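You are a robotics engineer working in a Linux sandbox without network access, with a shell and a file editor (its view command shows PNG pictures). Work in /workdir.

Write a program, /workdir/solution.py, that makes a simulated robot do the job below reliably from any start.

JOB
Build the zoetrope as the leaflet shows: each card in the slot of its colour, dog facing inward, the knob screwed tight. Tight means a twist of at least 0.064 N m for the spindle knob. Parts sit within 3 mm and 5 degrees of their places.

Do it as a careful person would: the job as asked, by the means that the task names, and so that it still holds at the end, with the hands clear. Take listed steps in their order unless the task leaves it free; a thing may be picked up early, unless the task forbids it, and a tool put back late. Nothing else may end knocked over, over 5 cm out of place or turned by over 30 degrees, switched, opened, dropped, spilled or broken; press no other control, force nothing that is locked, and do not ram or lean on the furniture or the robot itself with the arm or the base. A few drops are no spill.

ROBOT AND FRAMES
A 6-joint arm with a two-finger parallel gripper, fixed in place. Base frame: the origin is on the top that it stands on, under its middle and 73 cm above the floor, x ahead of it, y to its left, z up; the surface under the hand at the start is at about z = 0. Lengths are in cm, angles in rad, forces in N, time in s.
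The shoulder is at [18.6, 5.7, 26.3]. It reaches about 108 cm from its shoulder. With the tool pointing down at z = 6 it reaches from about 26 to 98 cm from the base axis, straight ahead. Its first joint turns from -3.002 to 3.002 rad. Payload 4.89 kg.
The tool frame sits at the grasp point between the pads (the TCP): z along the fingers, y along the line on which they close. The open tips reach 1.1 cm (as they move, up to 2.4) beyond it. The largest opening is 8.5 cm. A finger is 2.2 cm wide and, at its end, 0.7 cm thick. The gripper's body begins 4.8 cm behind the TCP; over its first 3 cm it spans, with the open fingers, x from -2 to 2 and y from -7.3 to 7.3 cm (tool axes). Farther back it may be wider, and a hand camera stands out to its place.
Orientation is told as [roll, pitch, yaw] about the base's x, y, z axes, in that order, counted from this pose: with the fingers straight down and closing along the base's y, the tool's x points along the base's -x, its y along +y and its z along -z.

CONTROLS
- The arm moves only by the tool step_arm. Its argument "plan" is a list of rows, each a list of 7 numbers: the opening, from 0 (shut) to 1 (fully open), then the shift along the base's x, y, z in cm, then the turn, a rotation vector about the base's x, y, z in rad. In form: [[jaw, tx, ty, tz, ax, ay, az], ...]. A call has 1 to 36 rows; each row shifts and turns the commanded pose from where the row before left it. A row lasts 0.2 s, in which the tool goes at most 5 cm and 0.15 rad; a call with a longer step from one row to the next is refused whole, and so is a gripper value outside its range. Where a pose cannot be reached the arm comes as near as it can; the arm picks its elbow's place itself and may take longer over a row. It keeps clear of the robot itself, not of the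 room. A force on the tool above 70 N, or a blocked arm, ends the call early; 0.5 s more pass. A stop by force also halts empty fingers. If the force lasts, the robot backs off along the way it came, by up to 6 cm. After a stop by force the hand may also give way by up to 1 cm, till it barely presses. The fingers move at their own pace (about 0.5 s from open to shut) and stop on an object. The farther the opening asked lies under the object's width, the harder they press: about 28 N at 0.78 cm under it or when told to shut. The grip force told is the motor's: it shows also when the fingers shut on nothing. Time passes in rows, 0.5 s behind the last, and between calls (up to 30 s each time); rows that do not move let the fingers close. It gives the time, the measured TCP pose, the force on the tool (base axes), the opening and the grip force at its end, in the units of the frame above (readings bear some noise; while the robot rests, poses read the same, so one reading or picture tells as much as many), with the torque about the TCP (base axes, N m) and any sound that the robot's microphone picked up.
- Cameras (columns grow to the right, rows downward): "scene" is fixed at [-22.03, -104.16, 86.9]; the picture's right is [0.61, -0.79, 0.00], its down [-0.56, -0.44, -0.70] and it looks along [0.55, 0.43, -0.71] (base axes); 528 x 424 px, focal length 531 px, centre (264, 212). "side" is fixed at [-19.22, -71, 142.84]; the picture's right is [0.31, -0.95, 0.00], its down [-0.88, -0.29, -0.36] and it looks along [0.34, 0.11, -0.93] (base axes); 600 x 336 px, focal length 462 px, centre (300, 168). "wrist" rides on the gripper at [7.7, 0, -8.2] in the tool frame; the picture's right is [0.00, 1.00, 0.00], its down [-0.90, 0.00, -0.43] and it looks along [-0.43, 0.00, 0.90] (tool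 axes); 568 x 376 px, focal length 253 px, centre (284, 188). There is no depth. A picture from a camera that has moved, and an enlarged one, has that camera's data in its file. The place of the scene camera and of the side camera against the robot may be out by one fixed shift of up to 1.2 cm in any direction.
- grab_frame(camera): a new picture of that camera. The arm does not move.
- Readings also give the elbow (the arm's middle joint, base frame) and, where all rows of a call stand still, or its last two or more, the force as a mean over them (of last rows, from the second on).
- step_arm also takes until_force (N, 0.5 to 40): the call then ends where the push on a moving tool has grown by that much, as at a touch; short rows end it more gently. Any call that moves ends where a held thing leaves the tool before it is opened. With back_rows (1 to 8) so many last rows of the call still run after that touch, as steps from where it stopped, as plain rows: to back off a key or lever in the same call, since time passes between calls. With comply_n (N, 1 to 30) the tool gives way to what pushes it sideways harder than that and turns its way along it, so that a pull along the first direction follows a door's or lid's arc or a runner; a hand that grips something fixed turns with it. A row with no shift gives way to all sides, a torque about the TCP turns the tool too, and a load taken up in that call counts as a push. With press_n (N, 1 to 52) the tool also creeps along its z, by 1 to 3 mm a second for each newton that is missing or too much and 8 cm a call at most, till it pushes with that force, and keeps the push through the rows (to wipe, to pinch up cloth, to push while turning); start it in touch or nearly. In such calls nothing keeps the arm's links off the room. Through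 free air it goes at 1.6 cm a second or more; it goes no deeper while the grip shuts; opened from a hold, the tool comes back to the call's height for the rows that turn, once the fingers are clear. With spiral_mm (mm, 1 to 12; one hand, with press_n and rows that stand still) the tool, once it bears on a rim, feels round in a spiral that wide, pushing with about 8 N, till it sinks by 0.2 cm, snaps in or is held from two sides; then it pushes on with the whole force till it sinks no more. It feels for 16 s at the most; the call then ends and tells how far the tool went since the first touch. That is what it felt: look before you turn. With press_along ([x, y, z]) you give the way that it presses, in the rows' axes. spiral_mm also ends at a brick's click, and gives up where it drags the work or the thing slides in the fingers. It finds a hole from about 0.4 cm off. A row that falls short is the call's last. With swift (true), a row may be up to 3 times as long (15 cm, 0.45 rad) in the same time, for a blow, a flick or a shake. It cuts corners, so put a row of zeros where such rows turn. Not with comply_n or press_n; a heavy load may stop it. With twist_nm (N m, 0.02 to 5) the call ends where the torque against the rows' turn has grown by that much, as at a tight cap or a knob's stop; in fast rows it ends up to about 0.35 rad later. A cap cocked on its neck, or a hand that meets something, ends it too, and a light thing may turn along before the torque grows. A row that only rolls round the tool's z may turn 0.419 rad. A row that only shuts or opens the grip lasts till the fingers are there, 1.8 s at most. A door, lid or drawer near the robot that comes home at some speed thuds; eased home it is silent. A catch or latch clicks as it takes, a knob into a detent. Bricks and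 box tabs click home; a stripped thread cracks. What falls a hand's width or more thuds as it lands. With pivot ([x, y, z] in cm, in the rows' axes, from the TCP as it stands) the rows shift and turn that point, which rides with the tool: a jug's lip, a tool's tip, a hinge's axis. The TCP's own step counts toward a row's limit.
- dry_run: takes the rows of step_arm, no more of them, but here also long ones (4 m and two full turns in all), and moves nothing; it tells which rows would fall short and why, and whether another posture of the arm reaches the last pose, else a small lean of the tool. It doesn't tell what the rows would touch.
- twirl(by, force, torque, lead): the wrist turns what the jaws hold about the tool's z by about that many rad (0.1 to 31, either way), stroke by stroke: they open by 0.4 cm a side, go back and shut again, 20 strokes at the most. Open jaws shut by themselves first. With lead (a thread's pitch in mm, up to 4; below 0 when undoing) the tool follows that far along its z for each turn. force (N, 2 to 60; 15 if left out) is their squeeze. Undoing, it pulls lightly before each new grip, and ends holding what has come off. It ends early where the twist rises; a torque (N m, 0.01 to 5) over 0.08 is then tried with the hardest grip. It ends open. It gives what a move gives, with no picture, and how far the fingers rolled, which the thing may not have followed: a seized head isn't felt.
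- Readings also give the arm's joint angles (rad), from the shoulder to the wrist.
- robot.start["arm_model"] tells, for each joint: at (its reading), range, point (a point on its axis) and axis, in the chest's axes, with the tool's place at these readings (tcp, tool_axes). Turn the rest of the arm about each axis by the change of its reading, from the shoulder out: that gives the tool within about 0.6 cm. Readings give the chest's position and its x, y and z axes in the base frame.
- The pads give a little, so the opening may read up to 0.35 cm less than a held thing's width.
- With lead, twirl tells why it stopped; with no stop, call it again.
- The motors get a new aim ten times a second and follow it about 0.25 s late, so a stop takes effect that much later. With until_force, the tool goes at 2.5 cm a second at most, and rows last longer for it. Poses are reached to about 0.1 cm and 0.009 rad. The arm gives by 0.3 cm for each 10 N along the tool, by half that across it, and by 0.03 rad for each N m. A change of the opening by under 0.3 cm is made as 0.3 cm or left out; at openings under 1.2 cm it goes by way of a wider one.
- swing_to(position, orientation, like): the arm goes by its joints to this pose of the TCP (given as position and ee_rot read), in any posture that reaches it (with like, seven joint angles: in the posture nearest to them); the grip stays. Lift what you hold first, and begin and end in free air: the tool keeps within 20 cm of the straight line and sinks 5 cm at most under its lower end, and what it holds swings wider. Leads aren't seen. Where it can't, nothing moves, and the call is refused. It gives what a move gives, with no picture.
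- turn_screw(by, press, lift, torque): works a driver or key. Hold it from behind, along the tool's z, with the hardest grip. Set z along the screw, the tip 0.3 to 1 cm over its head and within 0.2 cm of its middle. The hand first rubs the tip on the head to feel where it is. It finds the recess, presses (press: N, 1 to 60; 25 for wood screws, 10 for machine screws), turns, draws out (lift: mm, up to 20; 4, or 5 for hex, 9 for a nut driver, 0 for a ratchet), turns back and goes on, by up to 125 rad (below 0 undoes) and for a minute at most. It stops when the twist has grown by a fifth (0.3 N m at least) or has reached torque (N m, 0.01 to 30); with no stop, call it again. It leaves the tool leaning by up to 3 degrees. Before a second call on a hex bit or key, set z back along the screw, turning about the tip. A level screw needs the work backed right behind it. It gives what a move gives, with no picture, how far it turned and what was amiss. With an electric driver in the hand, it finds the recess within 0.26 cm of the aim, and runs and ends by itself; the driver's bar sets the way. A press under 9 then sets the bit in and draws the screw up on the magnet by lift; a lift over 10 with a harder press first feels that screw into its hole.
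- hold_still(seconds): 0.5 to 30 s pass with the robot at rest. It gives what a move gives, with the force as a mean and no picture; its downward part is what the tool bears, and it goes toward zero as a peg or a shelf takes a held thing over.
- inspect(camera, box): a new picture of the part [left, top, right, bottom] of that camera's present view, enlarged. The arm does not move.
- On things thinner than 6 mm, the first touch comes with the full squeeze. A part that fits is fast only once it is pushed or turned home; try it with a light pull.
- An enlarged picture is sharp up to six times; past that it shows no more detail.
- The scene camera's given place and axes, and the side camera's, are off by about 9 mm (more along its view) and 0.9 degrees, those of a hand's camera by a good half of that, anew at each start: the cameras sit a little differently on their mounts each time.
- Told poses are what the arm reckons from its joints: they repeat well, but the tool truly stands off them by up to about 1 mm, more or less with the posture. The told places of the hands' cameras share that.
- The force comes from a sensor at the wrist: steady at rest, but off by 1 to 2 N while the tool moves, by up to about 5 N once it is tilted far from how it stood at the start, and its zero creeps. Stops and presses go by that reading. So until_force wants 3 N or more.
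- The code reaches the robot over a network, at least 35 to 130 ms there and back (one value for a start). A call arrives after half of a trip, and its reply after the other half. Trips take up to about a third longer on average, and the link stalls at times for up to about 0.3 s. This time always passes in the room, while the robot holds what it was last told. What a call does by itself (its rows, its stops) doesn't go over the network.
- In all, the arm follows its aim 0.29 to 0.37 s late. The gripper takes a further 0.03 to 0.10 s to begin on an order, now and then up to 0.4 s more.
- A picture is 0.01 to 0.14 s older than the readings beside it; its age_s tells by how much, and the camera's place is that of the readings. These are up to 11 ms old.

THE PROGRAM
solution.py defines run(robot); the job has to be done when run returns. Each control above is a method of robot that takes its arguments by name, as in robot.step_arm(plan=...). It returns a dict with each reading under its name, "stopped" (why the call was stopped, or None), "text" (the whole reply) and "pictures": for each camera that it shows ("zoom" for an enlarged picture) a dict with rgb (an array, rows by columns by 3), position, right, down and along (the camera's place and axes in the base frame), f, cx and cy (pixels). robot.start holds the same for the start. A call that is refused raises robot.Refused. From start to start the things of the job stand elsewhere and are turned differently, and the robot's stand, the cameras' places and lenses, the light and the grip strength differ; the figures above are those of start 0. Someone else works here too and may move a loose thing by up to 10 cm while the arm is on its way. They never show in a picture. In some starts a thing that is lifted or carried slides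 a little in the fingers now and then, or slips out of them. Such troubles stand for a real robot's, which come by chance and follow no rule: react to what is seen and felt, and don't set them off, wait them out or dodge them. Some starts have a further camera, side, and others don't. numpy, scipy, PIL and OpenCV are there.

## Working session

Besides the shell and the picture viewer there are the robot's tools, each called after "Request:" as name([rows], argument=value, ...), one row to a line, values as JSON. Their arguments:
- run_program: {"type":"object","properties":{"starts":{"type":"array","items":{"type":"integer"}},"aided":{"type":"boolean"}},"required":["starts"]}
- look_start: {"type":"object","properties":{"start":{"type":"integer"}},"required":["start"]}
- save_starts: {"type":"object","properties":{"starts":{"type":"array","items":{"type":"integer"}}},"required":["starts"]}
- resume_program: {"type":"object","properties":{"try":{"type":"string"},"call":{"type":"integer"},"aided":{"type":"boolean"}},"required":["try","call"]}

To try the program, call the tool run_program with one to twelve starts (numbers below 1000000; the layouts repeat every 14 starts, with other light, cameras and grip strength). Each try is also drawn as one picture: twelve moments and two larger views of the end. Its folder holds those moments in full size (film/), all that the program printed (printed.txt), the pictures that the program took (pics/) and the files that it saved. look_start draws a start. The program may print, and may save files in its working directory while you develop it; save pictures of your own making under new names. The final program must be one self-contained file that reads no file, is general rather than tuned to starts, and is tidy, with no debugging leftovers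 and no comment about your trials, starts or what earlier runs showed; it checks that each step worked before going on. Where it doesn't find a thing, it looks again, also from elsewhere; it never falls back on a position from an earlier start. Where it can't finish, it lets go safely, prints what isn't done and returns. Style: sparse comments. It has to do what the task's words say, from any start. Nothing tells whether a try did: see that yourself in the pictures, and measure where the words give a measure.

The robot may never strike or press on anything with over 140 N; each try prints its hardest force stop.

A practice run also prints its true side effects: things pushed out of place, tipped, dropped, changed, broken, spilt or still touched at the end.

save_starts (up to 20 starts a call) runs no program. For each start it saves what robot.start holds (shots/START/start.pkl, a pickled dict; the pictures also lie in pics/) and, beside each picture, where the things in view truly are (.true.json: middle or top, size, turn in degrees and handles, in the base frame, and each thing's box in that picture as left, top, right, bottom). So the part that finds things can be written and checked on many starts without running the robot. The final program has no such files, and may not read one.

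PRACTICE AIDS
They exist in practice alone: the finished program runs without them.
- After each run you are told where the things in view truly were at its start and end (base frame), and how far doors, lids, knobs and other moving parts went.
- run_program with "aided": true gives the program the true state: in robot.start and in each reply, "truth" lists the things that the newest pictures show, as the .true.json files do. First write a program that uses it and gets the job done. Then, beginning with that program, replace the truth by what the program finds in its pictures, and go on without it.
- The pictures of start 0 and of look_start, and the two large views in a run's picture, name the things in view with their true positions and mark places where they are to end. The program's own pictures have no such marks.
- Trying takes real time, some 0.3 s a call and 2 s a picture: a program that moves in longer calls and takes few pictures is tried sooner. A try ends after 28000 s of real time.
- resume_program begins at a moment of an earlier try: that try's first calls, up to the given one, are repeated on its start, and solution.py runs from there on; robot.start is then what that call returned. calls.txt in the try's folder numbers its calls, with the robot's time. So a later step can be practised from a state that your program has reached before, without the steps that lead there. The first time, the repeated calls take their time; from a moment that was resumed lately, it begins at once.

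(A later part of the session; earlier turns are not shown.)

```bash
                cost = 0.05 * abs(arm.roll(pose.at, yaw)) + 3 * max(lean, 0) - clearance(grip, hand, obstacles)
                options.append((cost, [grip]))
            chosen = self.choose(sorted(options, key=lambda option: option[0])[:4])
            if chosen:
                return chosen
        return None

    def take(self, part, pose, grip):
        """Goes down on a part from above its grip, shuts the jaws and lifts it."""
        arm = self.arm
        arm.trim(raised(grip, part.tall - part.tips + (1.6 if part is TURNTABLE else 0.9)))
        if not arm.sink(grip.at[2], 0.3, 5.0):
            raise Trouble(f"the fingers met something on the way to the {part.name}")
        if not -0.4 < arm.jaws(0.0) - part.width < 0.25:
            raise Trouble(f"the jaws shut to {arm.width} cm, which is not the {part.name}")
        self.held = arm.tool.inverse() * pose
        self.held.at[1] -= (grip.inverse() * arm.tool).world([0, 0, 0])[1] * -1
        self.part, self.origin = part, pose
        self.bench.forget(part, pose, 2.5)
        arm.rise(arm.tool.at[2] + 2, 0.5)
        arm.rise(self.clear(arm.tool).at[2], 2.0)
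        self.check_hold()

    def check_hold(self):
        if self.arm.width < self.part.width - 0.6:
            name, self.part = self.part.name, None
            raise Trouble(f"the {name} slipped out")

    def pick(self, part):
        for _ in range(4):
            rough = self.locate(part)
            planned = self.plan_grip(part, rough)
            if not planned and part is TURNTABLE:
                self.draw_near(rough)
                continue
            if not planned:
                raise Trouble(f"the {part.name} is out of reach")
            grip = planned[0]
            self.arm.opening = part.width + 2.2
            self.travel(raised(grip, 9.0 if part.radius > 5 else 5.5))
            pose = self.measure(part, rough)
            if pose:
                return self.take(part, pose, Pose(grip.at + vec(pose.at - rough.at, 0), grip.axes))
        raise Trouble(f"the {part.name} is not to be made out from close by")

    def draw_near(self, pose):
        """Slides the turntable toward the robot by the inside of its rim."""
        arm, out = self.arm, self.arm.outward(pose.at)
        planned = self.plan_grip(TURNTABLE, standing(pose.at[:2] - 4.0 * out))
        if not planned:
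            raise Trouble("the turntable is out of reach")
        arm.opening = 0.0
        self.travel(planned[0])
        arm.shift(vec(-3.0 * out, 0), 0.3, until_force=8.0)
        arm.shift(vec(0.5 * out, 0))

    def measure_hold(self):
        """Measures how the held part sits in the fingers."""
        part, tool = self.part, self.arm.tool
        self.check_hold()
        view = self.arm.look((tool * self.held).world(part.hull(0.6)))
        pads = tool * Pose([0.0, 0.0, 1.6])
        inside = pads.inverse() * tool * self.held
        shape = carried(part.held_shape, inside)
        if part is WASHER:
            slides, spread = grid((0.8, 0.05), (0, 1), (0, 1)), (0.2, 0.1, 0.003, 0, 0.001, 0)
        else:
            slides, spread = grid((0.6, 0.06), (0.6, 0.06), (0.18, 0.03 if part.radius > 2 else 0.06)), (0.2, 0.1, 0.2, 0, 0.1, 0)
        if part.radius > 5:
            spread = (0.3, 0.3, 0.3, 0.1, 0.1, 0.1 if part is TURNTABLE else 0)
        guess = likeliest(view, shape, [pads.nudged([x, 0, z, 0, pitch, 0]) for x, z, pitch in slides])
        pose, quality = fit([view], shape, guess, spread, (0.3, 0.15, 0.08) if part.radius > 5 else (0.12, 0.08, 0.05))
        if quality < 0.4:
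            raise Trouble(f"the {part.name} is not to be made out in the fingers")
        self.held = tool.inverse() * pose * inside

    def holding(self, pose):
        """The tool's pose that puts the held part at `pose`."""
        return pose * self.held.inverse()

    def underside(self):
        return float((self.arm.tool * self.held).at[2])

    def lower(self, z, step, force):
        """Lowers the held part's underside to a height; tells whether nothing was met."""
        free = self.arm.sink(self.arm.tool.at[2] + z - self.underside(), step, force)
        self.check_hold()
        return free

    def release(self):
        arm, self.part = self.arm, None
        arm.jaws(arm.width + 1.3)
        arm.rise(arm.tool.at[2] + 2.5, 1.0)
        arm.rise(self.clear(arm.tool).at[2])

    def recover(self):
        """Puts back what the hand holds and takes the hand up."""
        arm = self.arm
        if self.part:
            try:
                self.travel(self.holding(raised(self.origin, 2.0)))
                arm.trim(self.holding(raised(self.origin, 2.0)))
                self.lower(self.origin.at[2] - 0.5, 0.1, 5.0)
                self.bench.sightings.append((self.part, 1.0, self.origin, 8.0))
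            except Trouble as trouble:
                print(f"  while putting back: {trouble}")
        self.release()

    # The spindle

    def plan_placing(self, z, rolls=ROLLS[1:-1], liked=0.0):
        """The yaw of the held part over the spindle that is in reach and keeps the hand clearest."""
        arm, hand = self.arm, hand_points(self.part.width + 1.3)
        obstacles = self.obstacles(self.foot.at, 8.5)
        plain = self.holding(standing(self.foot.at, z))
        options = []
        for roll in rolls:
            tool = swung(plain, self.foot.at, roll - arm.roll(self.foot.at, yaw_and_lean(plain.axes)[0]))
            options.append((0.2 * abs(roll - liked) - clearance(tool, hand, obstacles), [tool]))
        chosen = self.choose(options)
        if not chosen:
            raise Trouble("the foot is out of reach")
        return (chosen[0] * self.held).yaw

    def over_spindle(self, yaw):
        """Brings the held part just above the spindle's tip."""
        def tool(z):
            return self.holding(standing(self.foot.at, z, yaw))

        if self.part is TURNTABLE:
            self.travel(tool(SPINDLE_TOP + 1.5))
        else:
            self.view_stand(lambda: tool(SPINDLE_TOP + 2.0))
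        self.measure_hold()
        self.arm.trim(tool(SPINDLE_TOP + 1.2))
        self.arm.trim(tool(SPINDLE_TOP + 0.4))

    def thread(self, part, seat):
        """Slides a part down the spindle."""
        self.pick(part)
        yaw = self.plan_placing(seat, liked=-2.5 if part is TURNTABLE else 0.0)
        for _ in range(3):
            self.over_spindle(yaw)
            if self.lower(SPINDLE_TOP - 0.8, 0.1, 8.0) and self.lower(seat + 0.5, 0.4, 10.0):
                self.lower(seat - 0.5, 0.08, 6.0)
            if abs(self.underside() - seat) < (0.6 if part is WASHER else 0.35):
                break
            print(f"  the {part.name} stopped {self.underside() - seat:.1f} cm above its seat")
        else:
            raise Trouble(f"the {part.name} does not go on")
        if part is TURNTABLE:
            self.wheel = standing(self.foot.at, seat, (self.arm.tool * self.held).yaw)
        self.release()

    def start_knob(self):
        self.pick(KNOB)
        yaw = self.plan_placing(SPINDLE_TOP, liked=2.6)
        self.over_spindle(yaw)
        if self.lower(SPINDLE_TOP - 0.8, 0.08, 5.0):
            raise Trouble("the knob missed the spindle")
        self.screw()

    def stroke(self, angle, step, **options):
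        """Turns the hand clockwise about the spindle; gives how far it got."""
        arm, before = self.arm, yaw_and_lean(self.arm.tool.axes)[0]
        rows = max(1, min(36, int(angle / step)))
        arm.follow([swung(arm.aim, self.foot.at, -step * k) for k in range(1, rows + 1)], **options)
        return (before - yaw_and_lean(arm.tool.axes)[0] + 0.3) % (2 * PI) - 0.3

    def screw(self):
        arm, turned = self.arm, 0.0
        while turned < 70:
            room = arm.roll(arm.tool.at, yaw_and_lean(arm.tool.axes)[0]) + 2.5
            if room > 0.5:
                turned += self.stroke(room, 0.14, press_n=3.0, press_along=[0.0, 0.0, -1.0], twist_nm=0.08)
                self.check_hold()
                if arm.reply["stopped"] and self.tighten():
                    break
                continue
            self.part = None
            arm.jaws(KNOB.width + 1.3)
            arm.trim(arm.pose(self.foot.at, arm.tool.at[2], 2.6))
            arm.jaws(0.0)
            self.part = KNOB
            self.check_hold()
        else:
            self.release()
            raise Trouble("the knob does not get tight")
        print("turned", turned)
        self.release()

    def tighten(self):
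        """Turns on gently until the knob is home; tells whether it holds the twist asked for."""
        twists = []
        while len(twists) < 9 and not (len(twists) > 1 and min(twists[-2:]) > 0.17):
            self.stroke(0.04, 0.04)
            twists.append(self.arm.reply["torque"][2])
        print("twists", twists)
        return np.mean(twists[-3:]) > 1.5 * TIGHT

    # Cards

    def measure_card(self, card, rough):
        """The exact pose of a card, from a picture of either face, or None if it is not there."""
        arm, views = self.arm, []
        yaw = rough.yaw + (PI if abs(arm.roll(rough.at, rough.yaw)) > PI / 2 else 0)
        for choices in self.leanings(rough.at, [yaw]):
            planned = self.choose([(0, [grip_pose(card, rough.at + vec(2.2 * heading(yaw) + 3.3 * side * heading(yaw + PI / 2), 6.2), yaw, lean)
                                        for side in (1, -1)]) for _, lean in choices])
            if planned:
                break
        else:
            raise Trouble(f"the {card.name} is out of reach")
        arm.opening = 2.4
        for tool in planned:
            self.travel(tool)
            views.append(arm.look(rough.world(box((-4, 4), (-1.5, 1.5), (2, CARD_TALL)))))
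        seen = [pose for view in views for _, pose in spot_small(view)[card] if norm(pose.at - rough.at) < 2.5]
        if seen:
            rough = standing(np.mean([pose.at for pose in seen], 0), rough.at[2], seen[0].yaw)
        slides = [rough.nudged([x, y, 0, 0, 0, a]) for x, y, a in grid((0.6, 0.15), (0.5, 0.06), (0.12, 0.02))]
        fits = [fit(views, band_shape, likeliest(view, band_shape, slides), (0.3, 0.3, 0.1, 0, 0, 0.05), (0.2, 0.1, 0.06)) for view in views]
        pose, quality = max(fits, key=lambda result: result[1])
        top = pose.world(box(np.linspace(-2, 2, 9), (0.0,), (CARD_TALL,)))
        colours = np.concatenate([view.sample(view.project(top)) for view in views])
        if quality < 0.55 or np.argmin(np.linalg.norm(PALETTE[:8] - np.median(chroma(colours), 0), axis=1)) != CARDS.index(card):
            return None
        light = {}
        for view in views:
            side = np.sign(pose.local(view.eye.at)[1])
            face = pose.world(box(np.linspace(-2, 2, 7), (side * CARD_THICK / 2,), np.linspace(2.5, 5.8, 7)))
            light[side] = np.percentile(view.sample(view.project(face))[:, 1], 70)
        if len(light) < 2 or max(light.values()) < 1.5 * min(light.values()):
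            return None
        return pose if light[1] > light[-1] else pose.nudged([0, 0, 0, 0, 0, PI])

    def plan_card(self, card, pose, place):
        """A grip on a card with which the arm can both take it and set it in."""
        for choices in self.leanings(pose.at, [pose.yaw, pose.yaw + PI]):
            options = []
            for yaw, lean in choices:
                grip = grip_pose(card, pose.at, yaw, lean)
                poses = [grip, raised(grip, self.top + 1.3 - pose.at[2]), place * pose.inverse() * grip]
                options.append((max(abs(self.arm.roll(p.at, yaw_and_lean(p.axes)[0])) for p in poses), poses))
            chosen = self.choose([option for option in options if option[0] < self.arm.roll_limit - 0.05])
            if chosen:
                return chosen[0]
        return None

    def view_wheel(self, axes=None):
        """Measures the turntable with the camera over its middle."""
        def tool():
            pose = Pose(self.foot.at, self.arm.pose(self.foot.at, 0).axes if axes is None else axes)
            camera = pose.world(self.arm.mount.at) - pose.at
            return self.clear(Pose(vec(self.foot.at[:2] - 0.8 * camera[:2], 16.0), pose.axes))

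        self.view_stand(tool)

    def spin(self, k):
        """Turns the turntable a little by its rim at an empty slot."""
        arm = self.arm
        self.view_wheel()
        place = self.wheel * slot(k)
        yaw = place.yaw + (PI if abs(arm.roll(place.at, place.yaw)) > PI / 2 else 0)
        grip = Pose(vec(place.world([0, -0.1, 0]), TURNTABLE_SEAT + 1.3 + tip_reach(2.0)), attitude(yaw))
        arm.opening = 3.6
        self.travel(raised(grip, 1.5))
        arm.trim(raised(grip, 1.5))
        if not arm.sink(grip.at[2], 0.3, 5.0) or abs(arm.jaws(1.8) - 1.9) > 0.4:
            raise Trouble("the fingers did not get hold of the turntable's rim")
        angle = math.copysign(0.36, arm.roll(place.at, yaw))
        arm.follow([swung(arm.aim, self.foot.at, angle * t) for t in np.linspace(0.1, 1, 10)], until_force=12.0)
        self.wheel = swung(self.wheel, self.foot.at, angle)
        self.release()
        self.view_wheel()

    def set_card(self, k):
        arm, card = self.arm, CARDS[k]
        for _ in range(4):
            pose = self.measure_card(card, self.locate(card))
            grip = pose and self.plan_card(card, pose, self.wheel * slot(k))
            if grip:
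                break
            if pose:
                self.spin(k)
        else:
            raise Trouble(f"found no way to take the {card.name}")
        arm.opening = 2.0
        self.travel(raised(grip, 3.0))
        self.take(card, pose, grip)
        self.measure_hold()
        for _ in range(3):
            self.view_wheel(self.holding(self.wheel * slot(k)).axes)
            self.measure_hold()
            place = self.wheel * slot(k)
            mouth = TURNTABLE_SEAT + SLOT_TOP
            arm.go(self.clear(self.holding(place)), 2.0)
            arm.trim(self.clear(self.holding(place)))
            if self.lower(mouth + 0.6, 0.5, 6.0):
                arm.trim(self.holding(raised(place, SLOT_TOP - SLOT_FLOOR + 0.5)))
                self.lower(place.at[2] - 0.6, 0.1, 8.0)
            if abs(self.underside() - place.at[2]) < 0.45:
                break
            print(f"  the {card.name} stopped {self.underside() - place.at[2]:.1f} cm above its seat")
        else:
            raise Trouble(f"the {card.name} does not go in")
        self.top = TURNTABLE_SEAT + SLOT_FLOOR + CARD_TALL
        self.bench.forget(card, self.foot, 200)
        self.release()

    # Ring

    def set_ring(self):
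        arm = self.arm
        self.view_wheel()
        self.pick(RING)
        self.measure_hold()
        yaw = self.plan_placing(RING_SEAT)
        self.travel(self.holding(standing(self.foot.at, self.top + 1.5, yaw)))
        self.measure_hold()
        arm.trim(self.holding(standing(self.foot.at, self.top + 0.5, yaw)))
        self.lower(RING_SEAT - 0.6, 0.08, 4.0)
        print("ring at", self.underside())
        self.top = RING_SEAT + RING.tall
        self.release()
        self.view_wheel()

    def build(self):
        steps = [("find the foot and the parts", self.prepare),
                 ("put on the collar", lambda: self.thread(COLLAR, FOOT_TOP)),
                 ("put on the first washer", lambda: self.thread(WASHER, COLLAR_TOP)),
                 ("put on the turntable", lambda: self.thread(TURNTABLE, TURNTABLE_SEAT)),
                 ("put on the second washer", lambda: self.thread(WASHER, HUB_TOP)),
                 ("screw on the knob", self.start_knob),
                 *[(f"set in the {card.name}", lambda k=k: self.set_card(k)) for k, card in enumerate(CARDS)],
                 ("put on the ring", self.set_ring)]
        for done, (name, step) in enumerate(steps):
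            for _ in range(4):
                try:
                    step()
                    break
                except Trouble as trouble:
                    print(f"Could not {name}: {trouble}")
                    self.recover()
            else:
                print("Not done:", "; ".join(name for name, _ in steps[done:]))
                break
        else:
            print("The zoetrope is built.")
        self.arm.rise(LOOK_HEIGHT + 4)


def run(robot):
    Builder(robot).build()
EOF
python - <<'EOF'
s=open('/workdir/src/a_base.py').read()
s=s.replace("from scipy.optimize import least_squares\n","")
s=s.replace('''def turn(rotvec):''','''def grid(*spans):
    """All combinations of values within each (extent, step) about zero."""
    return np.stack(np.meshgrid(*[np.arange(-round(e / s), round(e / s) + 1) * s for e, s in spans], indexing="ij"), -1).reshape(-1, len(spans))


def turn(rotvec):''')
open('/workdir/src/a_base.py','w').write(s)
s=open('/workdir/src/d_parts.py').read()
s=s.replace("THREAD_PITCH_MM = 1.25\n","TIGHT = 0.064\n")
open('/workdir/src/d_parts.py','w').write(s)
s=open('/workdir/src/f_build.py').read()
s=s.replace('''        self.held = arm.tool.inverse() * pose
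        self.held.at[1] -= (grip.inverse() * arm.tool).world([0, 0, 0])[1] * -1
''','''        self.held = arm.tool.inverse() * pose
        self.held.at[1] = grip.local(pose.at)[1]
''')
open('/workdir/src/f_build.py','w').write(s)
EOF
cat > src/z_dev.py <<'EOF'


# ---- development logging ----
import pickle, inspect as _inspect, time as _time
np.set_printoptions(precision=2, suppress=True, linewidth=200)
LOG, STATE = [], {"calls": 0, "t": 0, "truth": {}}
_print = print
def print(*a, **k): _print(f"[{STATE['calls']} {STATE['t']:.0f}s]", *a, **k, flush=True)
class Spy:
    def __init__(s, robot): s.robot = robot; s.start = robot.start; s.Refused = robot.Refused
    def __getattr__(s, n):
        f = getattr(s.robot, n)
        def g(**k):
            r = f(**k); STATE["calls"] += 1; STATE["t"] = r.get("time_s", STATE["t"])
            for t in r.get("truth", []): STATE["truth"].setdefault(t["name"], {})
            if "truth" in r and r.get("pictures"): STATE["last"] = r["truth"]
            extra = [l for l in r["text"].split("\n") if n == "step_arm" and not l.startswith(("time_s", "position", "ee_rot", "wrist_force", "mean force", "torque", "width", "finger_force", "joint", "elbow", "chest", "truth"))]
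            if extra: print("   !", [e[:150] for e in extra], r["position"], "F", r["wrist_force"], "w", r["width"])
            return r
        return g
_look = Arm.look
def look(self, points=None):
    v = _look(self, points); v.call = STATE["calls"]
    v.entry = dict(w=self.width, call=v.call, truth=STATE.get("last"), fits=[])
    tag = "/".join(f.function for f in _inspect.stack(0)[1:5] if f.function not in ("look", "g", "wrapped"))
    LOG.append((tag, dict(rgb=v.rgb, f=v.f, cx=v.centre[0] + .5, cy=v.centre[1] + .5, position=v.eye.at, right=v.eye.axes[:, 0], down=v.eye.axes[:, 1], along=v.eye.axes[:, 2]), (v.tool.at, v.tool.axes), v.entry))
    return v
Arm.look = look
_fit = fit
def fit(views, shape, guess, spread, reaches):
    p, q = _fit(views, shape, guess, spread, reaches)
    for v in views:
        v.entry["fits"].append((q, np.vstack([p.world(o[0]) for o in shape(p.local(v.eye.at))])))
    print("     fit", shape.__name__, p.at, f"q={q:.2f}")
    return p, q
def wrap_method(name, after=None):
    f = getattr(Builder, name)
    def wrapped(self, *a, **k):
        before = self.held
        if not after: print(" >", name, *[getattr(x, "name", getattr(x, "at", x)) for x in a if not callable(x)])
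        r = f(self, *a, **k)
        if after: after(self, before, r, a)
        return r
    setattr(Builder, name, wrapped)
def _held(self, before, r, a):
    d = before.inverse() * self.held
    print("     hold change", self.held.at - before.at, np.degrees(rotvec(self.held.axes @ before.axes.T)), "w", self.arm.width)
    LOG[-1][3]["held"] = (self.held.at, self.held.axes); LOG[-1][3]["held0"] = (before.at, before.axes); LOG[-1][3]["part"] = self.part.name
    if STATE.get("last"):
        p = self.arm.tool * self.held
        mid = p.world([0, 0, {"turntable": 1.4}.get(self.part.name, self.part.tall / 2)])
        t = min(STATE["last"], key=lambda t: norm(t["centre"] - mid)); print("     truth", t["name"], t["centre"] - mid, "tilt", t["tilt"], "mine", round(np.degrees(math.acos(min(1, p.axes[2, 2]))), 1))
for n in ("thread", "start_knob", "set_card", "set_ring", "search", "survey", "refind_foot", "draw_near", "spin", "recover", "take"): wrap_method(n)
wrap_method("measure_hold", _held)
wrap_method("lower", lambda s, b, r, a: print("     lower", np.round(a[0], 2), r, round(s.underside(), 2), s.arm.force))
wrap_method("locate", lambda s, b, r, a: print("   located", a[0].name, r.at, round(np.degrees(r.yaw))))
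wrap_method("plan_grip", lambda s, b, r, a: print("   grip", r and (r[0].at, round(s.arm.roll(r[0].at, yaw_and_lean(r[0].axes)[0]), 2), yaw_and_lean(r[0].axes)[1])))
wrap_method("calibrate", lambda s, b, r, a: print("   calibrated", s.foot.at, s.arm.mount.at))
def run(robot):
    t0 = _time.process_time()
    try: Builder(Spy(robot)).build()
    finally:
        print("cpu", round(_time.process_time() - t0))
        pickle.dump(LOG, open("log.pkl", "wb"))
EOF
cat > mk.sh <<'EOF'
#!/bin/bash
cd /workdir; cat src/a_base.py src/b_arm.py src/c_fit.py src/d_parts.py src/e_spot.py src/f_build.py > solution.py
[ "$1" = final ] || cat src/z_dev.py >> solution.py
python -c "import ast;ast.parse(open('solution.py').read())"; python -m pyflakes solution.py 2>/dev/null | head
EOF
chmod +x mk.sh; ./mk.sh; wc -l solution.py
```

```text
1418 solution.py
```

Request:
run_program(starts=[4], aided=true)

```text
start 4: the program ran to its end; ended at 886 s after 656 calls; force stops 0; side effects: none; picture: runs/017_start4/film.png
truly, at the start (base frame, cm): zoetrope foot middle [56.7, -14.7, 4.1], turned -78.0 degrees; picture card middle [40.8, -1.5, 5.5], turned -21.0 degrees; picture card middle [71.3, -23.8, 5.5], turned -29.0 degrees; picture card middle [35.0, 6.0, 5.5], turned -21.0 degrees; picture card middle [80.7, -23.3, 5.5], turned -29.0 degrees; picture card middle [33.3, 1.3, 5.5], turned -21.0 degrees; picture card middle [73.7, -19.4, 5.5], turned -29.0 degrees; picture card middle [78.3, -27.7, 5.5], turned -29.0 degrees; picture card middle [42.5, 3.2, 5.5], turned -21.0 degrees; slotted turntable middle [89.4, -44.3, 1.4], turned -74.0 degrees; rim ring middle [23.7, 15.5, 0.7], turned 52.0 degrees; bearing collar middle [71.9, -11.2, 0.9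], turned -49.0 degrees; nylon washer middle [56.8, -37.2, 2.3], turned 135.0 degrees; nylon washer middle [60.8, -41.1, 2.3], turned 135.0 degrees; spindle knob middle [50.0, 10.5, 1.2], turned 114.0 degrees; peg block middle [58.8, -39.2, 1.3], turned -45.0 degrees
truly, at the end (base frame, cm): zoetrope foot middle [56.5, -7.9, 4.1], turned -81.0 degrees; picture card middle [62.6, -5.0, 8.6], turned -65.0 degrees; picture card middle [62.9, -10.2, 8.6], turned -110.0 degrees; picture card middle [35.6, 5.8, 6.0], turned -20.0 degrees; picture card middle [80.8, -23.2, 5.5], turned -30.0 degrees; picture card middle [33.3, 1.3, 5.5], turned -20.0 degrees; picture card middle [73.8, -19.3, 5.5], turned -30.0 degrees; picture card middle [78.3, -27.6, 5.5], turned -30.0 degrees; picture card middle [42.5, 3.2, 5.5], turned -20.0 degrees; slotted turntable middle [56.5, -7.9, 5.5], turned -65.0 degrees; rim ring middle [23.7, 15.5, 0.7], turned 52.0 degrees; bearing collar middle [56.5, -7.9, 2.9], turned -121.0 degrees; nylon washer middle [56.5, -7.9, 4.0], turned 157.0 degrees; nylon washer middle [56.5, -7.9, 7.1], turned 156.0 degrees; spindle knob middle [56.5, -7.9, 8.5], turned -139.0 degrees; card rack middle [37.9, 2.2, 1.5], turned -20.0 degrees
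hape [36.99  5.27  1.65] q=0.30
[523 778s]    located yellow card [36.42  5.54  1.6 ] 156
[531 785s]      fit band_shape [36.4   5.35  1.51] q=0.42
[531 785s]      fit band_shape [36.46  5.54  1.52] q=0.34
[535 787s]    located yellow card [36.42  5.58  1.6 ] 157
[543 794s]      fit band_shape [36.39  5.38  1.53] q=0.40
[543 794s]      fit band_shape [37.09  5.29  1.56] q=0.31
[547 797s]    located yellow card [36.42  5.48  1.6 ] 153
[555 803s]      fit band_shape [36.38  5.35  1.54] q=0.52
[555 803s]      fit band_shape [36.45  5.55  1.54] q=0.35
[555 803s] Could not set in the yellow card: found no way to take the yellow card
[555 803s]  > recover
[557 806s]  > set_card 2
[560 808s]    located yellow card [36.4   5.56  1.6 ] 156
[568 814s]      fit band_shape [36.36  5.37  1.58] q=0.42
[568 814s]      fit band_shape [36.44  5.57  1.57] q=0.31
[572 817s]    located yellow card [36.35  5.48  1.6 ] 153
[580 823s]      fit band_shape [36.35  5.38  1.63] q=0.47
[580 823s]      fit band_shape [37.14  5.32  1.49] q=0.34
[584 827s]    located yellow card [36.37  5.56  1.6 ] 155
[592 833s]      fit band_shape [36.4   5.36  1.5 ] q=0.43
[592 833s]      fit band_shape [37.03  5.28  1.61] q=0.28
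[596 836s]    located yellow card [36.42  5.55  1.6 ] 157
[604 842s]      fit band_shape [36.35  5.37  1.57] q=0.44
[604 842s]      fit band_shape [36.43  5.57  1.56] q=0.33
[604 842s] Could not set in the yellow card: found no way to take the yellow card
[604 842s]  > recover
[606 846s]  > set_card 2
[609 847s]    located yellow card [36.39  5.49  1.6 ] 155
[617 853s]      fit band_shape [36.37  5.35  1.56] q=0.40
[617 853s]      fit band_shape [36.47  5.56  1.52] q=0.33
[621 856s]    located yellow card [36.4   5.53  1.6 ] 155
[629 862s]      fit band_shape [36.39  5.38  1.53] q=0.42
[629 862s]      fit band_shape [37.09  5.28  1.67] q=0.25
[633 866s]    located yellow card [36.43  5.52  1.6 ] 155
[641 872s]      fit band_shape [36.41  5.35  1.51] q=0.40
[641 872s]      fit band_shape [36.48  5.54  1.51] q=0.34
[645 876s]    located yellow card [36.42  5.51  1.6 ] 155
[653 882s]      fit band_shape [36.37  5.37  1.56] q=0.43
[653 882s]      fit band_shape [36.33  5.57  1.73] q=0.39
[653 882s] Could not set in the yellow card: found no way to take the yellow card
[653 882s]  > recover
[655 885s] Not done: set in the yellow card; set in the green card; set in the teal card; set in the blue card; set in the purple card; set in the pink card; put on the ring
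[656 886s] cpu 14
```

```bash
cd /workdir; ls; ls runs | tail -5; wc -l src/*.py solution.py; cat mk.sh; cat src/a_base.py src/b_arm.py
```

```text
col.py
data.py
geoload.py
lay.py
logload.py
mk.sh
mont.py
pics
runs
shots
show.py
solution.py
src
start0
t1.py
t2.py
t3.py
t_foot.py
t_spot.py
014_start26
014_start27
015_start22
016_start22
017_start4
   137 src/a_base.py
   163 src/b_arm.py
   128 src/c_fit.py
   117 src/d_parts.py
   195 src/e_spot.py
   614 src/f_build.py
    69 src/x_data.py
    45 src/x_geo.py
   106 src/x_phys.py
    21 src/x_t.py
    25 src/x_tight.py
    64 src/z_dev.py
  1418 solution.py
  3102 total
#!/bin/bash
cd /workdir; cat src/a_base.py src/b_arm.py src/c_fit.py src/d_parts.py src/e_spot.py src/f_build.py > solution.py
[ "$1" = final ] || cat src/z_dev.py >> solution.py
python -c "import ast;ast.parse(open('solution.py').read())"; python -m pyflakes solution.py 2>/dev/null | head
"""Builds the running dog zoetrope. Lengths are in cm, angles in rad, in the robot's base frame."""
import math

import cv2
import numpy as np
from scipy.spatial.transform import Rotation

PI = math.pi
UP = np.array([0.0, 0.0, 1.0])
DOWN_POSE = np.diag([-1.0, 1.0, -1.0])
FULL_OPENING = 8.52


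class Trouble(Exception):
    """A step did not work and may be tried again."""


def vec(xy, z):
    return np.array([xy[0], xy[1], z], float)


def heading(a):
    return np.array([math.cos(a), math.sin(a)])


def bearing(v):
    return math.atan2(v[1], v[0])


def norm(v):
    return float(np.linalg.norm(v))


def wrap(a, period=2 * PI):
    return (a + period / 2) % period - period / 2


def grid(*spans):
    """All combinations of values within each (extent, step) about zero."""
    return np.stack(np.meshgrid(*[np.arange(-round(e / s), round(e / s) + 1) * s for e, s in spans], indexing="ij"), -1).reshape(-1, len(spans))


def turn(rotvec):
    return cv2.Rodrigues(np.asarray(rotvec, float))[0]


def rotvec(matrix):
    return Rotation.from_matrix(matrix).as_rotvec()


def attitude(yaw, lean=(0.0, 0.0)):
    """Tool axes for a yaw, with the fingertips then swung toward `lean` by its length."""
    return turn([lean[1], -lean[0], 0.0]) @ turn([0.0, 0.0, yaw]) @ DOWN_POSE


def yaw_and_lean(axes):
    z = axes[:, 2]
    lean = z[:2] / max(norm(z[:2]), 1e-9) * math.atan2(norm(z[:2]), -z[2])
    return bearing(-(turn([-lean[1], lean[0], 0.0]) @ axes)[:, 0]), lean


def tip_reach(opening):
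    """How far the fingertips stand beyond the TCP at an opening."""
    return float(np.interp(opening, [0, 1.5, 3, 4.5, 6, 7.5, 8.5], [2.42, 2.41, 2.33, 2.16, 1.88, 1.47, 1.1]))


class Pose:
    def __init__(self, at, axes=None):
        self.at = np.array(at, float)
        self.axes = np.eye(3) if axes is None else axes

    def world(self, points):
        return np.asarray(points, float) @ self.axes.T + self.at

    def local(self, points):
        return (np.asarray(points, float) - self.at) @ self.axes

    def __mul__(self, other):
        return Pose(self.world(other.at), self.axes @ other.axes)

    def inverse(self):
        return Pose(-self.at @ self.axes, self.axes.T)

    def nudged(self, d):
        """Shifted and turned along its own axes."""
        return self * Pose(d[:3], turn(d[3:6]))

    @property
    def yaw(self):
        return bearing(self.axes[:, 0])


def standing(xy, z=0.0, yaw=0.0):
    return Pose(vec(xy, z), turn(UP * yaw))


class View:
    """A picture with its camera."""

    def __init__(self, picture):
        self.rgb = picture["rgb"]
        self.f = float(picture["f"])
        self.centre = np.array([picture["cx"], picture["cy"]], float) - 0.5
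        axes = Rotation.from_matrix(np.array([picture[k] for k in ("right", "down", "along")]).T).as_matrix()
        self.eye = Pose(picture["position"], axes)
        self.tool = None
        self.size = np.array(self.rgb.shape[1::-1])
        self.smooth = cv2.GaussianBlur(self.rgb.astype(np.float32), (0, 0), 0.8)
        self.cover = np.zeros(self.rgb.shape[:2], np.uint8)

    def project(self, points):
        q = self.eye.local(points)
        return self.centre + self.f * q[..., :2] / np.maximum(q[..., 2:], 1e-3)

    def on_level(self, pixels, z):
        q = (np.asarray(pixels, float) - self.centre) / self.f
        ray = np.concatenate([q, np.ones_like(q[..., :1])], -1) @ self.eye.axes.T
        return self.eye.at + ray * (z - self.eye.at[2]) / np.minimum(ray[..., 2:], -1e-3)

    def scale(self, point):
        """Pixels per cm at a point."""
        return self.f / max(self.eye.local(point)[2], 1e-3)

    def block(self, corners):
        """Marks a convex body as standing in the way."""
        hull = cv2.convexHull(np.clip(self.project(corners), -2e4, 2e4).round().astype(np.int32))
        cv2.fillConvexPoly(self.cover, hull, 1)

    def shows(self, pixels, margin=1):
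        p = np.clip(pixels.round(), 0, self.size - 1).astype(int)
        inside = np.all((pixels >= margin) & (pixels <= self.size - 1 - margin), -1)
        return inside & (self.cover[p[..., 1], p[..., 0]] == 0)

    def sample(self, pixels):
        grid = np.asarray(pixels, np.float32).reshape(len(pixels), -1, 2)
        colours = cv2.remap(self.smooth, grid, None, cv2.INTER_LINEAR, borderMode=cv2.BORDER_REPLICATE)
        return colours.reshape(*np.shape(pixels)[:-1], 3)


def box(x, y, z):
    return np.array([[a, b, c] for a in x for b in y for c in z], float)


def drum(radius, z0, z1):
    return np.array([vec(radius * heading(a), z) for a in np.arange(16) * PI / 8 for z in (z0, z1)])


def finger_bodies(opening):
    """Convex pieces, in tool axes, that enclose the two fingers."""
    tip, gap = tip_reach(opening), opening / 2
    pad = box((-1.2, 1.2), (gap - 0.05, gap + 0.85), (tip + 0.08, tip - 3.9))
    joint = np.vstack([box((-0.9, 0.9), (gap + 0.5, gap + 1.5), (tip - 0.8,)),
                       box((-1.5, 1.5), (gap + 0.2, gap + 2.6), (tip - 4.0,))])
    link = np.vstack([box((-2.0, 2.0), (gap - 0.1, gap + 3.2), (tip - 4.0,)), box((-2.1, 2.1), (0.0, 7.4), (-6.0,))])
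    return [body * [1, side, 1] for body in (pad, joint, link) for side in (1, -1)]


class Arm:
    """Motion and pictures."""

    def __init__(self, robot):
        self.robot = robot
        model = robot.start["arm_model"]
        self.axis = np.array(model["point"][0][:2]) + robot.start["chest position"][:2]
        self.offset = abs(float((np.array(model["tcp"]) - model["point"][0]) @ model["axis"][1]))
        self.roll_limit = min(np.abs(model["range"][-1])) - 0.1
        self.opening = FULL_OPENING
        self.aim = Pose([0.0, 0.0, -100.0])
        self.note(robot.start)
        self.lens = View(robot.start["pictures"]["wrist"])
        self.mount = self.tool.inverse() * self.lens.eye

    def note(self, reply):
        self.reply = reply
        self.tool = Pose(reply["position"], Rotation.from_euler("xyz", reply["ee_rot"]).as_matrix() @ DOWN_POSE)
        self.width = reply["width"]
        self.force = np.array(reply["wrist_force"], float)
        astray = norm(self.tool.at - self.aim.at) > 0.13 or norm(rotvec(self.tool.axes @ self.aim.axes.T)) > 0.008
        if astray or reply["stopped"]:
            self.aim = self.tool
        return reply

    def mid_yaw(self, xy):
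        """The yaw at which the wrist joint is in the middle of its range."""
        d = np.asarray(xy[:2]) - self.axis
        return bearing(d) - math.asin(min(1.0, self.offset / norm(d)))

    def roll(self, xy, yaw):
        return wrap(yaw - self.mid_yaw(xy))

    def pose(self, xy, z, roll=0.0):
        """The tool pointing down, with the wrist turned from the middle of its range."""
        return Pose(vec(xy, z), attitude(self.mid_yaw(xy) + float(np.clip(roll, 0.1 - self.roll_limit, self.roll_limit - 0.1))))

    def radius(self, xy):
        return norm(np.asarray(xy[:2]) - self.axis)

    def outward(self, xy):
        return (np.asarray(xy[:2]) - self.axis) / self.radius(xy)

    def follow(self, poses, **options):
        """Runs through tool poses; tells whether the last one was reached unhindered."""
        for i in range(0, len(poses), 36):
            plan = self.rows(poses[i:i + 36])
            self.aim = pose = poses[i + len(plan) - 1]
            self.note(self.robot.step_arm(plan=plan, **options))
            if self.reply["stopped"] or norm(self.tool.at - pose.at) > 0.8:
                return False
        return norm(rotvec(self.tool.axes @ pose.axes.T)) < 0.05

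    def path(self, goal, step, start=None):
        """Poses to a goal, within the wrist's range and round the robot's column."""
        start = start or self.aim
        (yaw0, lean0), (yaw, lean) = yaw_and_lean(start.axes), yaw_and_lean(goal.axes)
        roll0, limit = self.roll(start.at, yaw0), self.roll_limit + 0.07
        roll = float(np.clip(self.roll(goal.at, yaw), -limit, limit))
        nearest = min(self.radius(start.at), self.radius(goal.at), 34.0)
        rows = max(1, int(abs(roll - roll0) / 0.16), int(norm(goal.at - start.at) / step))
        while True:
            poses = [start]
            for t in np.arange(1, rows + 1) / rows:
                p = start.at + (goal.at - start.at) * t
                p[:2] = self.axis + self.outward(p) * max(self.radius(p), nearest)
                poses.append(Pose(p, attitude(self.mid_yaw(p) + roll0 + (roll - roll0) * t, lean0 + (lean - lean0) * t)))
            if all(norm(b.at - a.at) <= step and np.trace(b.axes @ a.axes.T) > 2.982 for a, b in zip(poses, poses[1:])):
                return poses[1:]
            rows += 1 + rows // 8

    def rows(self, poses):
        return [[self.opening / FULL_OPENING, *map(float, b.at - a.at), *map(float, rotvec(b.axes @ a.axes.T))]
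                for a, b in zip([self.aim] + poses, poses)]

    def strain(self, xy):
        """The direction in which a place is hard to reach."""
        out = self.outward(xy)
        if self.radius(xy) > 76 or self.radius(xy) < 33:
            return out * np.sign(self.radius(xy) - 50)
        return heading(bearing(out) + math.copysign(PI / 2, out[1]))

    def can_reach(self, goals, spare=0.8):
        """Whether the arm gets to these poses in turn, with a little to spare."""
        if any(abs(self.roll(goal.at, yaw_and_lean(goal.axes)[0])) > self.roll_limit for goal in goals):
            return False
        poses = [self.aim]
        for goal in goals:
            poses += self.path(Pose(goal.at + vec(self.strain(goal.at) * spare, 0), goal.axes), 4.0, poses[-1])[::-6][::-1]
        return "would fall short" not in self.robot.dry_run(plan=self.rows(poses[1:][-36:]))

    def move(self, goal, step=4.0, **options):
        poses = self.path(goal, step)
        return self.follow(poses + poses[-1:], **options)

    def go(self, goal, step=4.0):
        if not self.move(goal, step):
            raise Trouble(f"the arm did not get to {np.round(goal.at, 1)} ({self.reply['stopped'] or 'out of reach'})")

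    def trim(self, goal):
        """Creeps up on a pose through the play of the joints."""
        self.go(goal, 2.0)
        for _ in range(5):
            error, twist = goal.at - self.tool.at, rotvec(goal.axes @ self.tool.axes.T)
            if norm(error[:2]) < 0.04 and abs(error[2]) < 0.08 and norm(twist) < 0.005:
                break
            self.follow([Pose(self.aim.at + 0.7 * error, turn(0.7 * twist) @ self.aim.axes)] * 2)

    def shift(self, d, step=2.0, **options):
        n = max(1, math.ceil(norm(d) / step))
        return self.follow([Pose(self.aim.at + np.array(d) * k / n, self.aim.axes) for k in range(1, n + 1)], **options)

    def sink(self, z, step=0.5, force=5.0):
        """Lowers the TCP to a height; tells whether nothing was met."""
        return self.shift(UP * (z - self.tool.at[2]), step, until_force=force)

    def rise(self, z, step=3.0):
        return self.tool.at[2] >= z - 0.1 or self.shift(UP * (z - self.tool.at[2]), step)

    def jaws(self, opening):
        self.opening = float(np.clip(opening, 0, FULL_OPENING))
        self.follow([self.aim] * 3)
        return self.width

    def look(self, points=None):
        """A wrist picture, enlarged onto the given points, with the fingers masked."""
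        lens = self.lens
        lens.eye = self.tool * self.mount
        half = lens.size / 2
        if points is not None:
            pixels = np.clip(lens.project(points), 0, lens.size)
            low, high = pixels.min(0), pixels.max(0)
            half = half * np.clip(((high - low) / lens.size).max(), 1 / 6, 1)
        if half[0] > 0.47 * lens.size[0]:
            view = View(self.robot.grab_frame(camera="wrist")["pictures"]["wrist"])
        else:
            middle = np.clip((low + high) / 2, half, lens.size - half)
            frame = [int(round(v)) for v in (*(middle - half), *(middle + half))]
            view = View(self.robot.inspect(camera="wrist", box=frame)["pictures"]["zoom"])
        view.tool, view.eye = self.tool, lens.eye
        for body in finger_bodies(self.width):
            view.block(self.tool.world(body))
        return view
```

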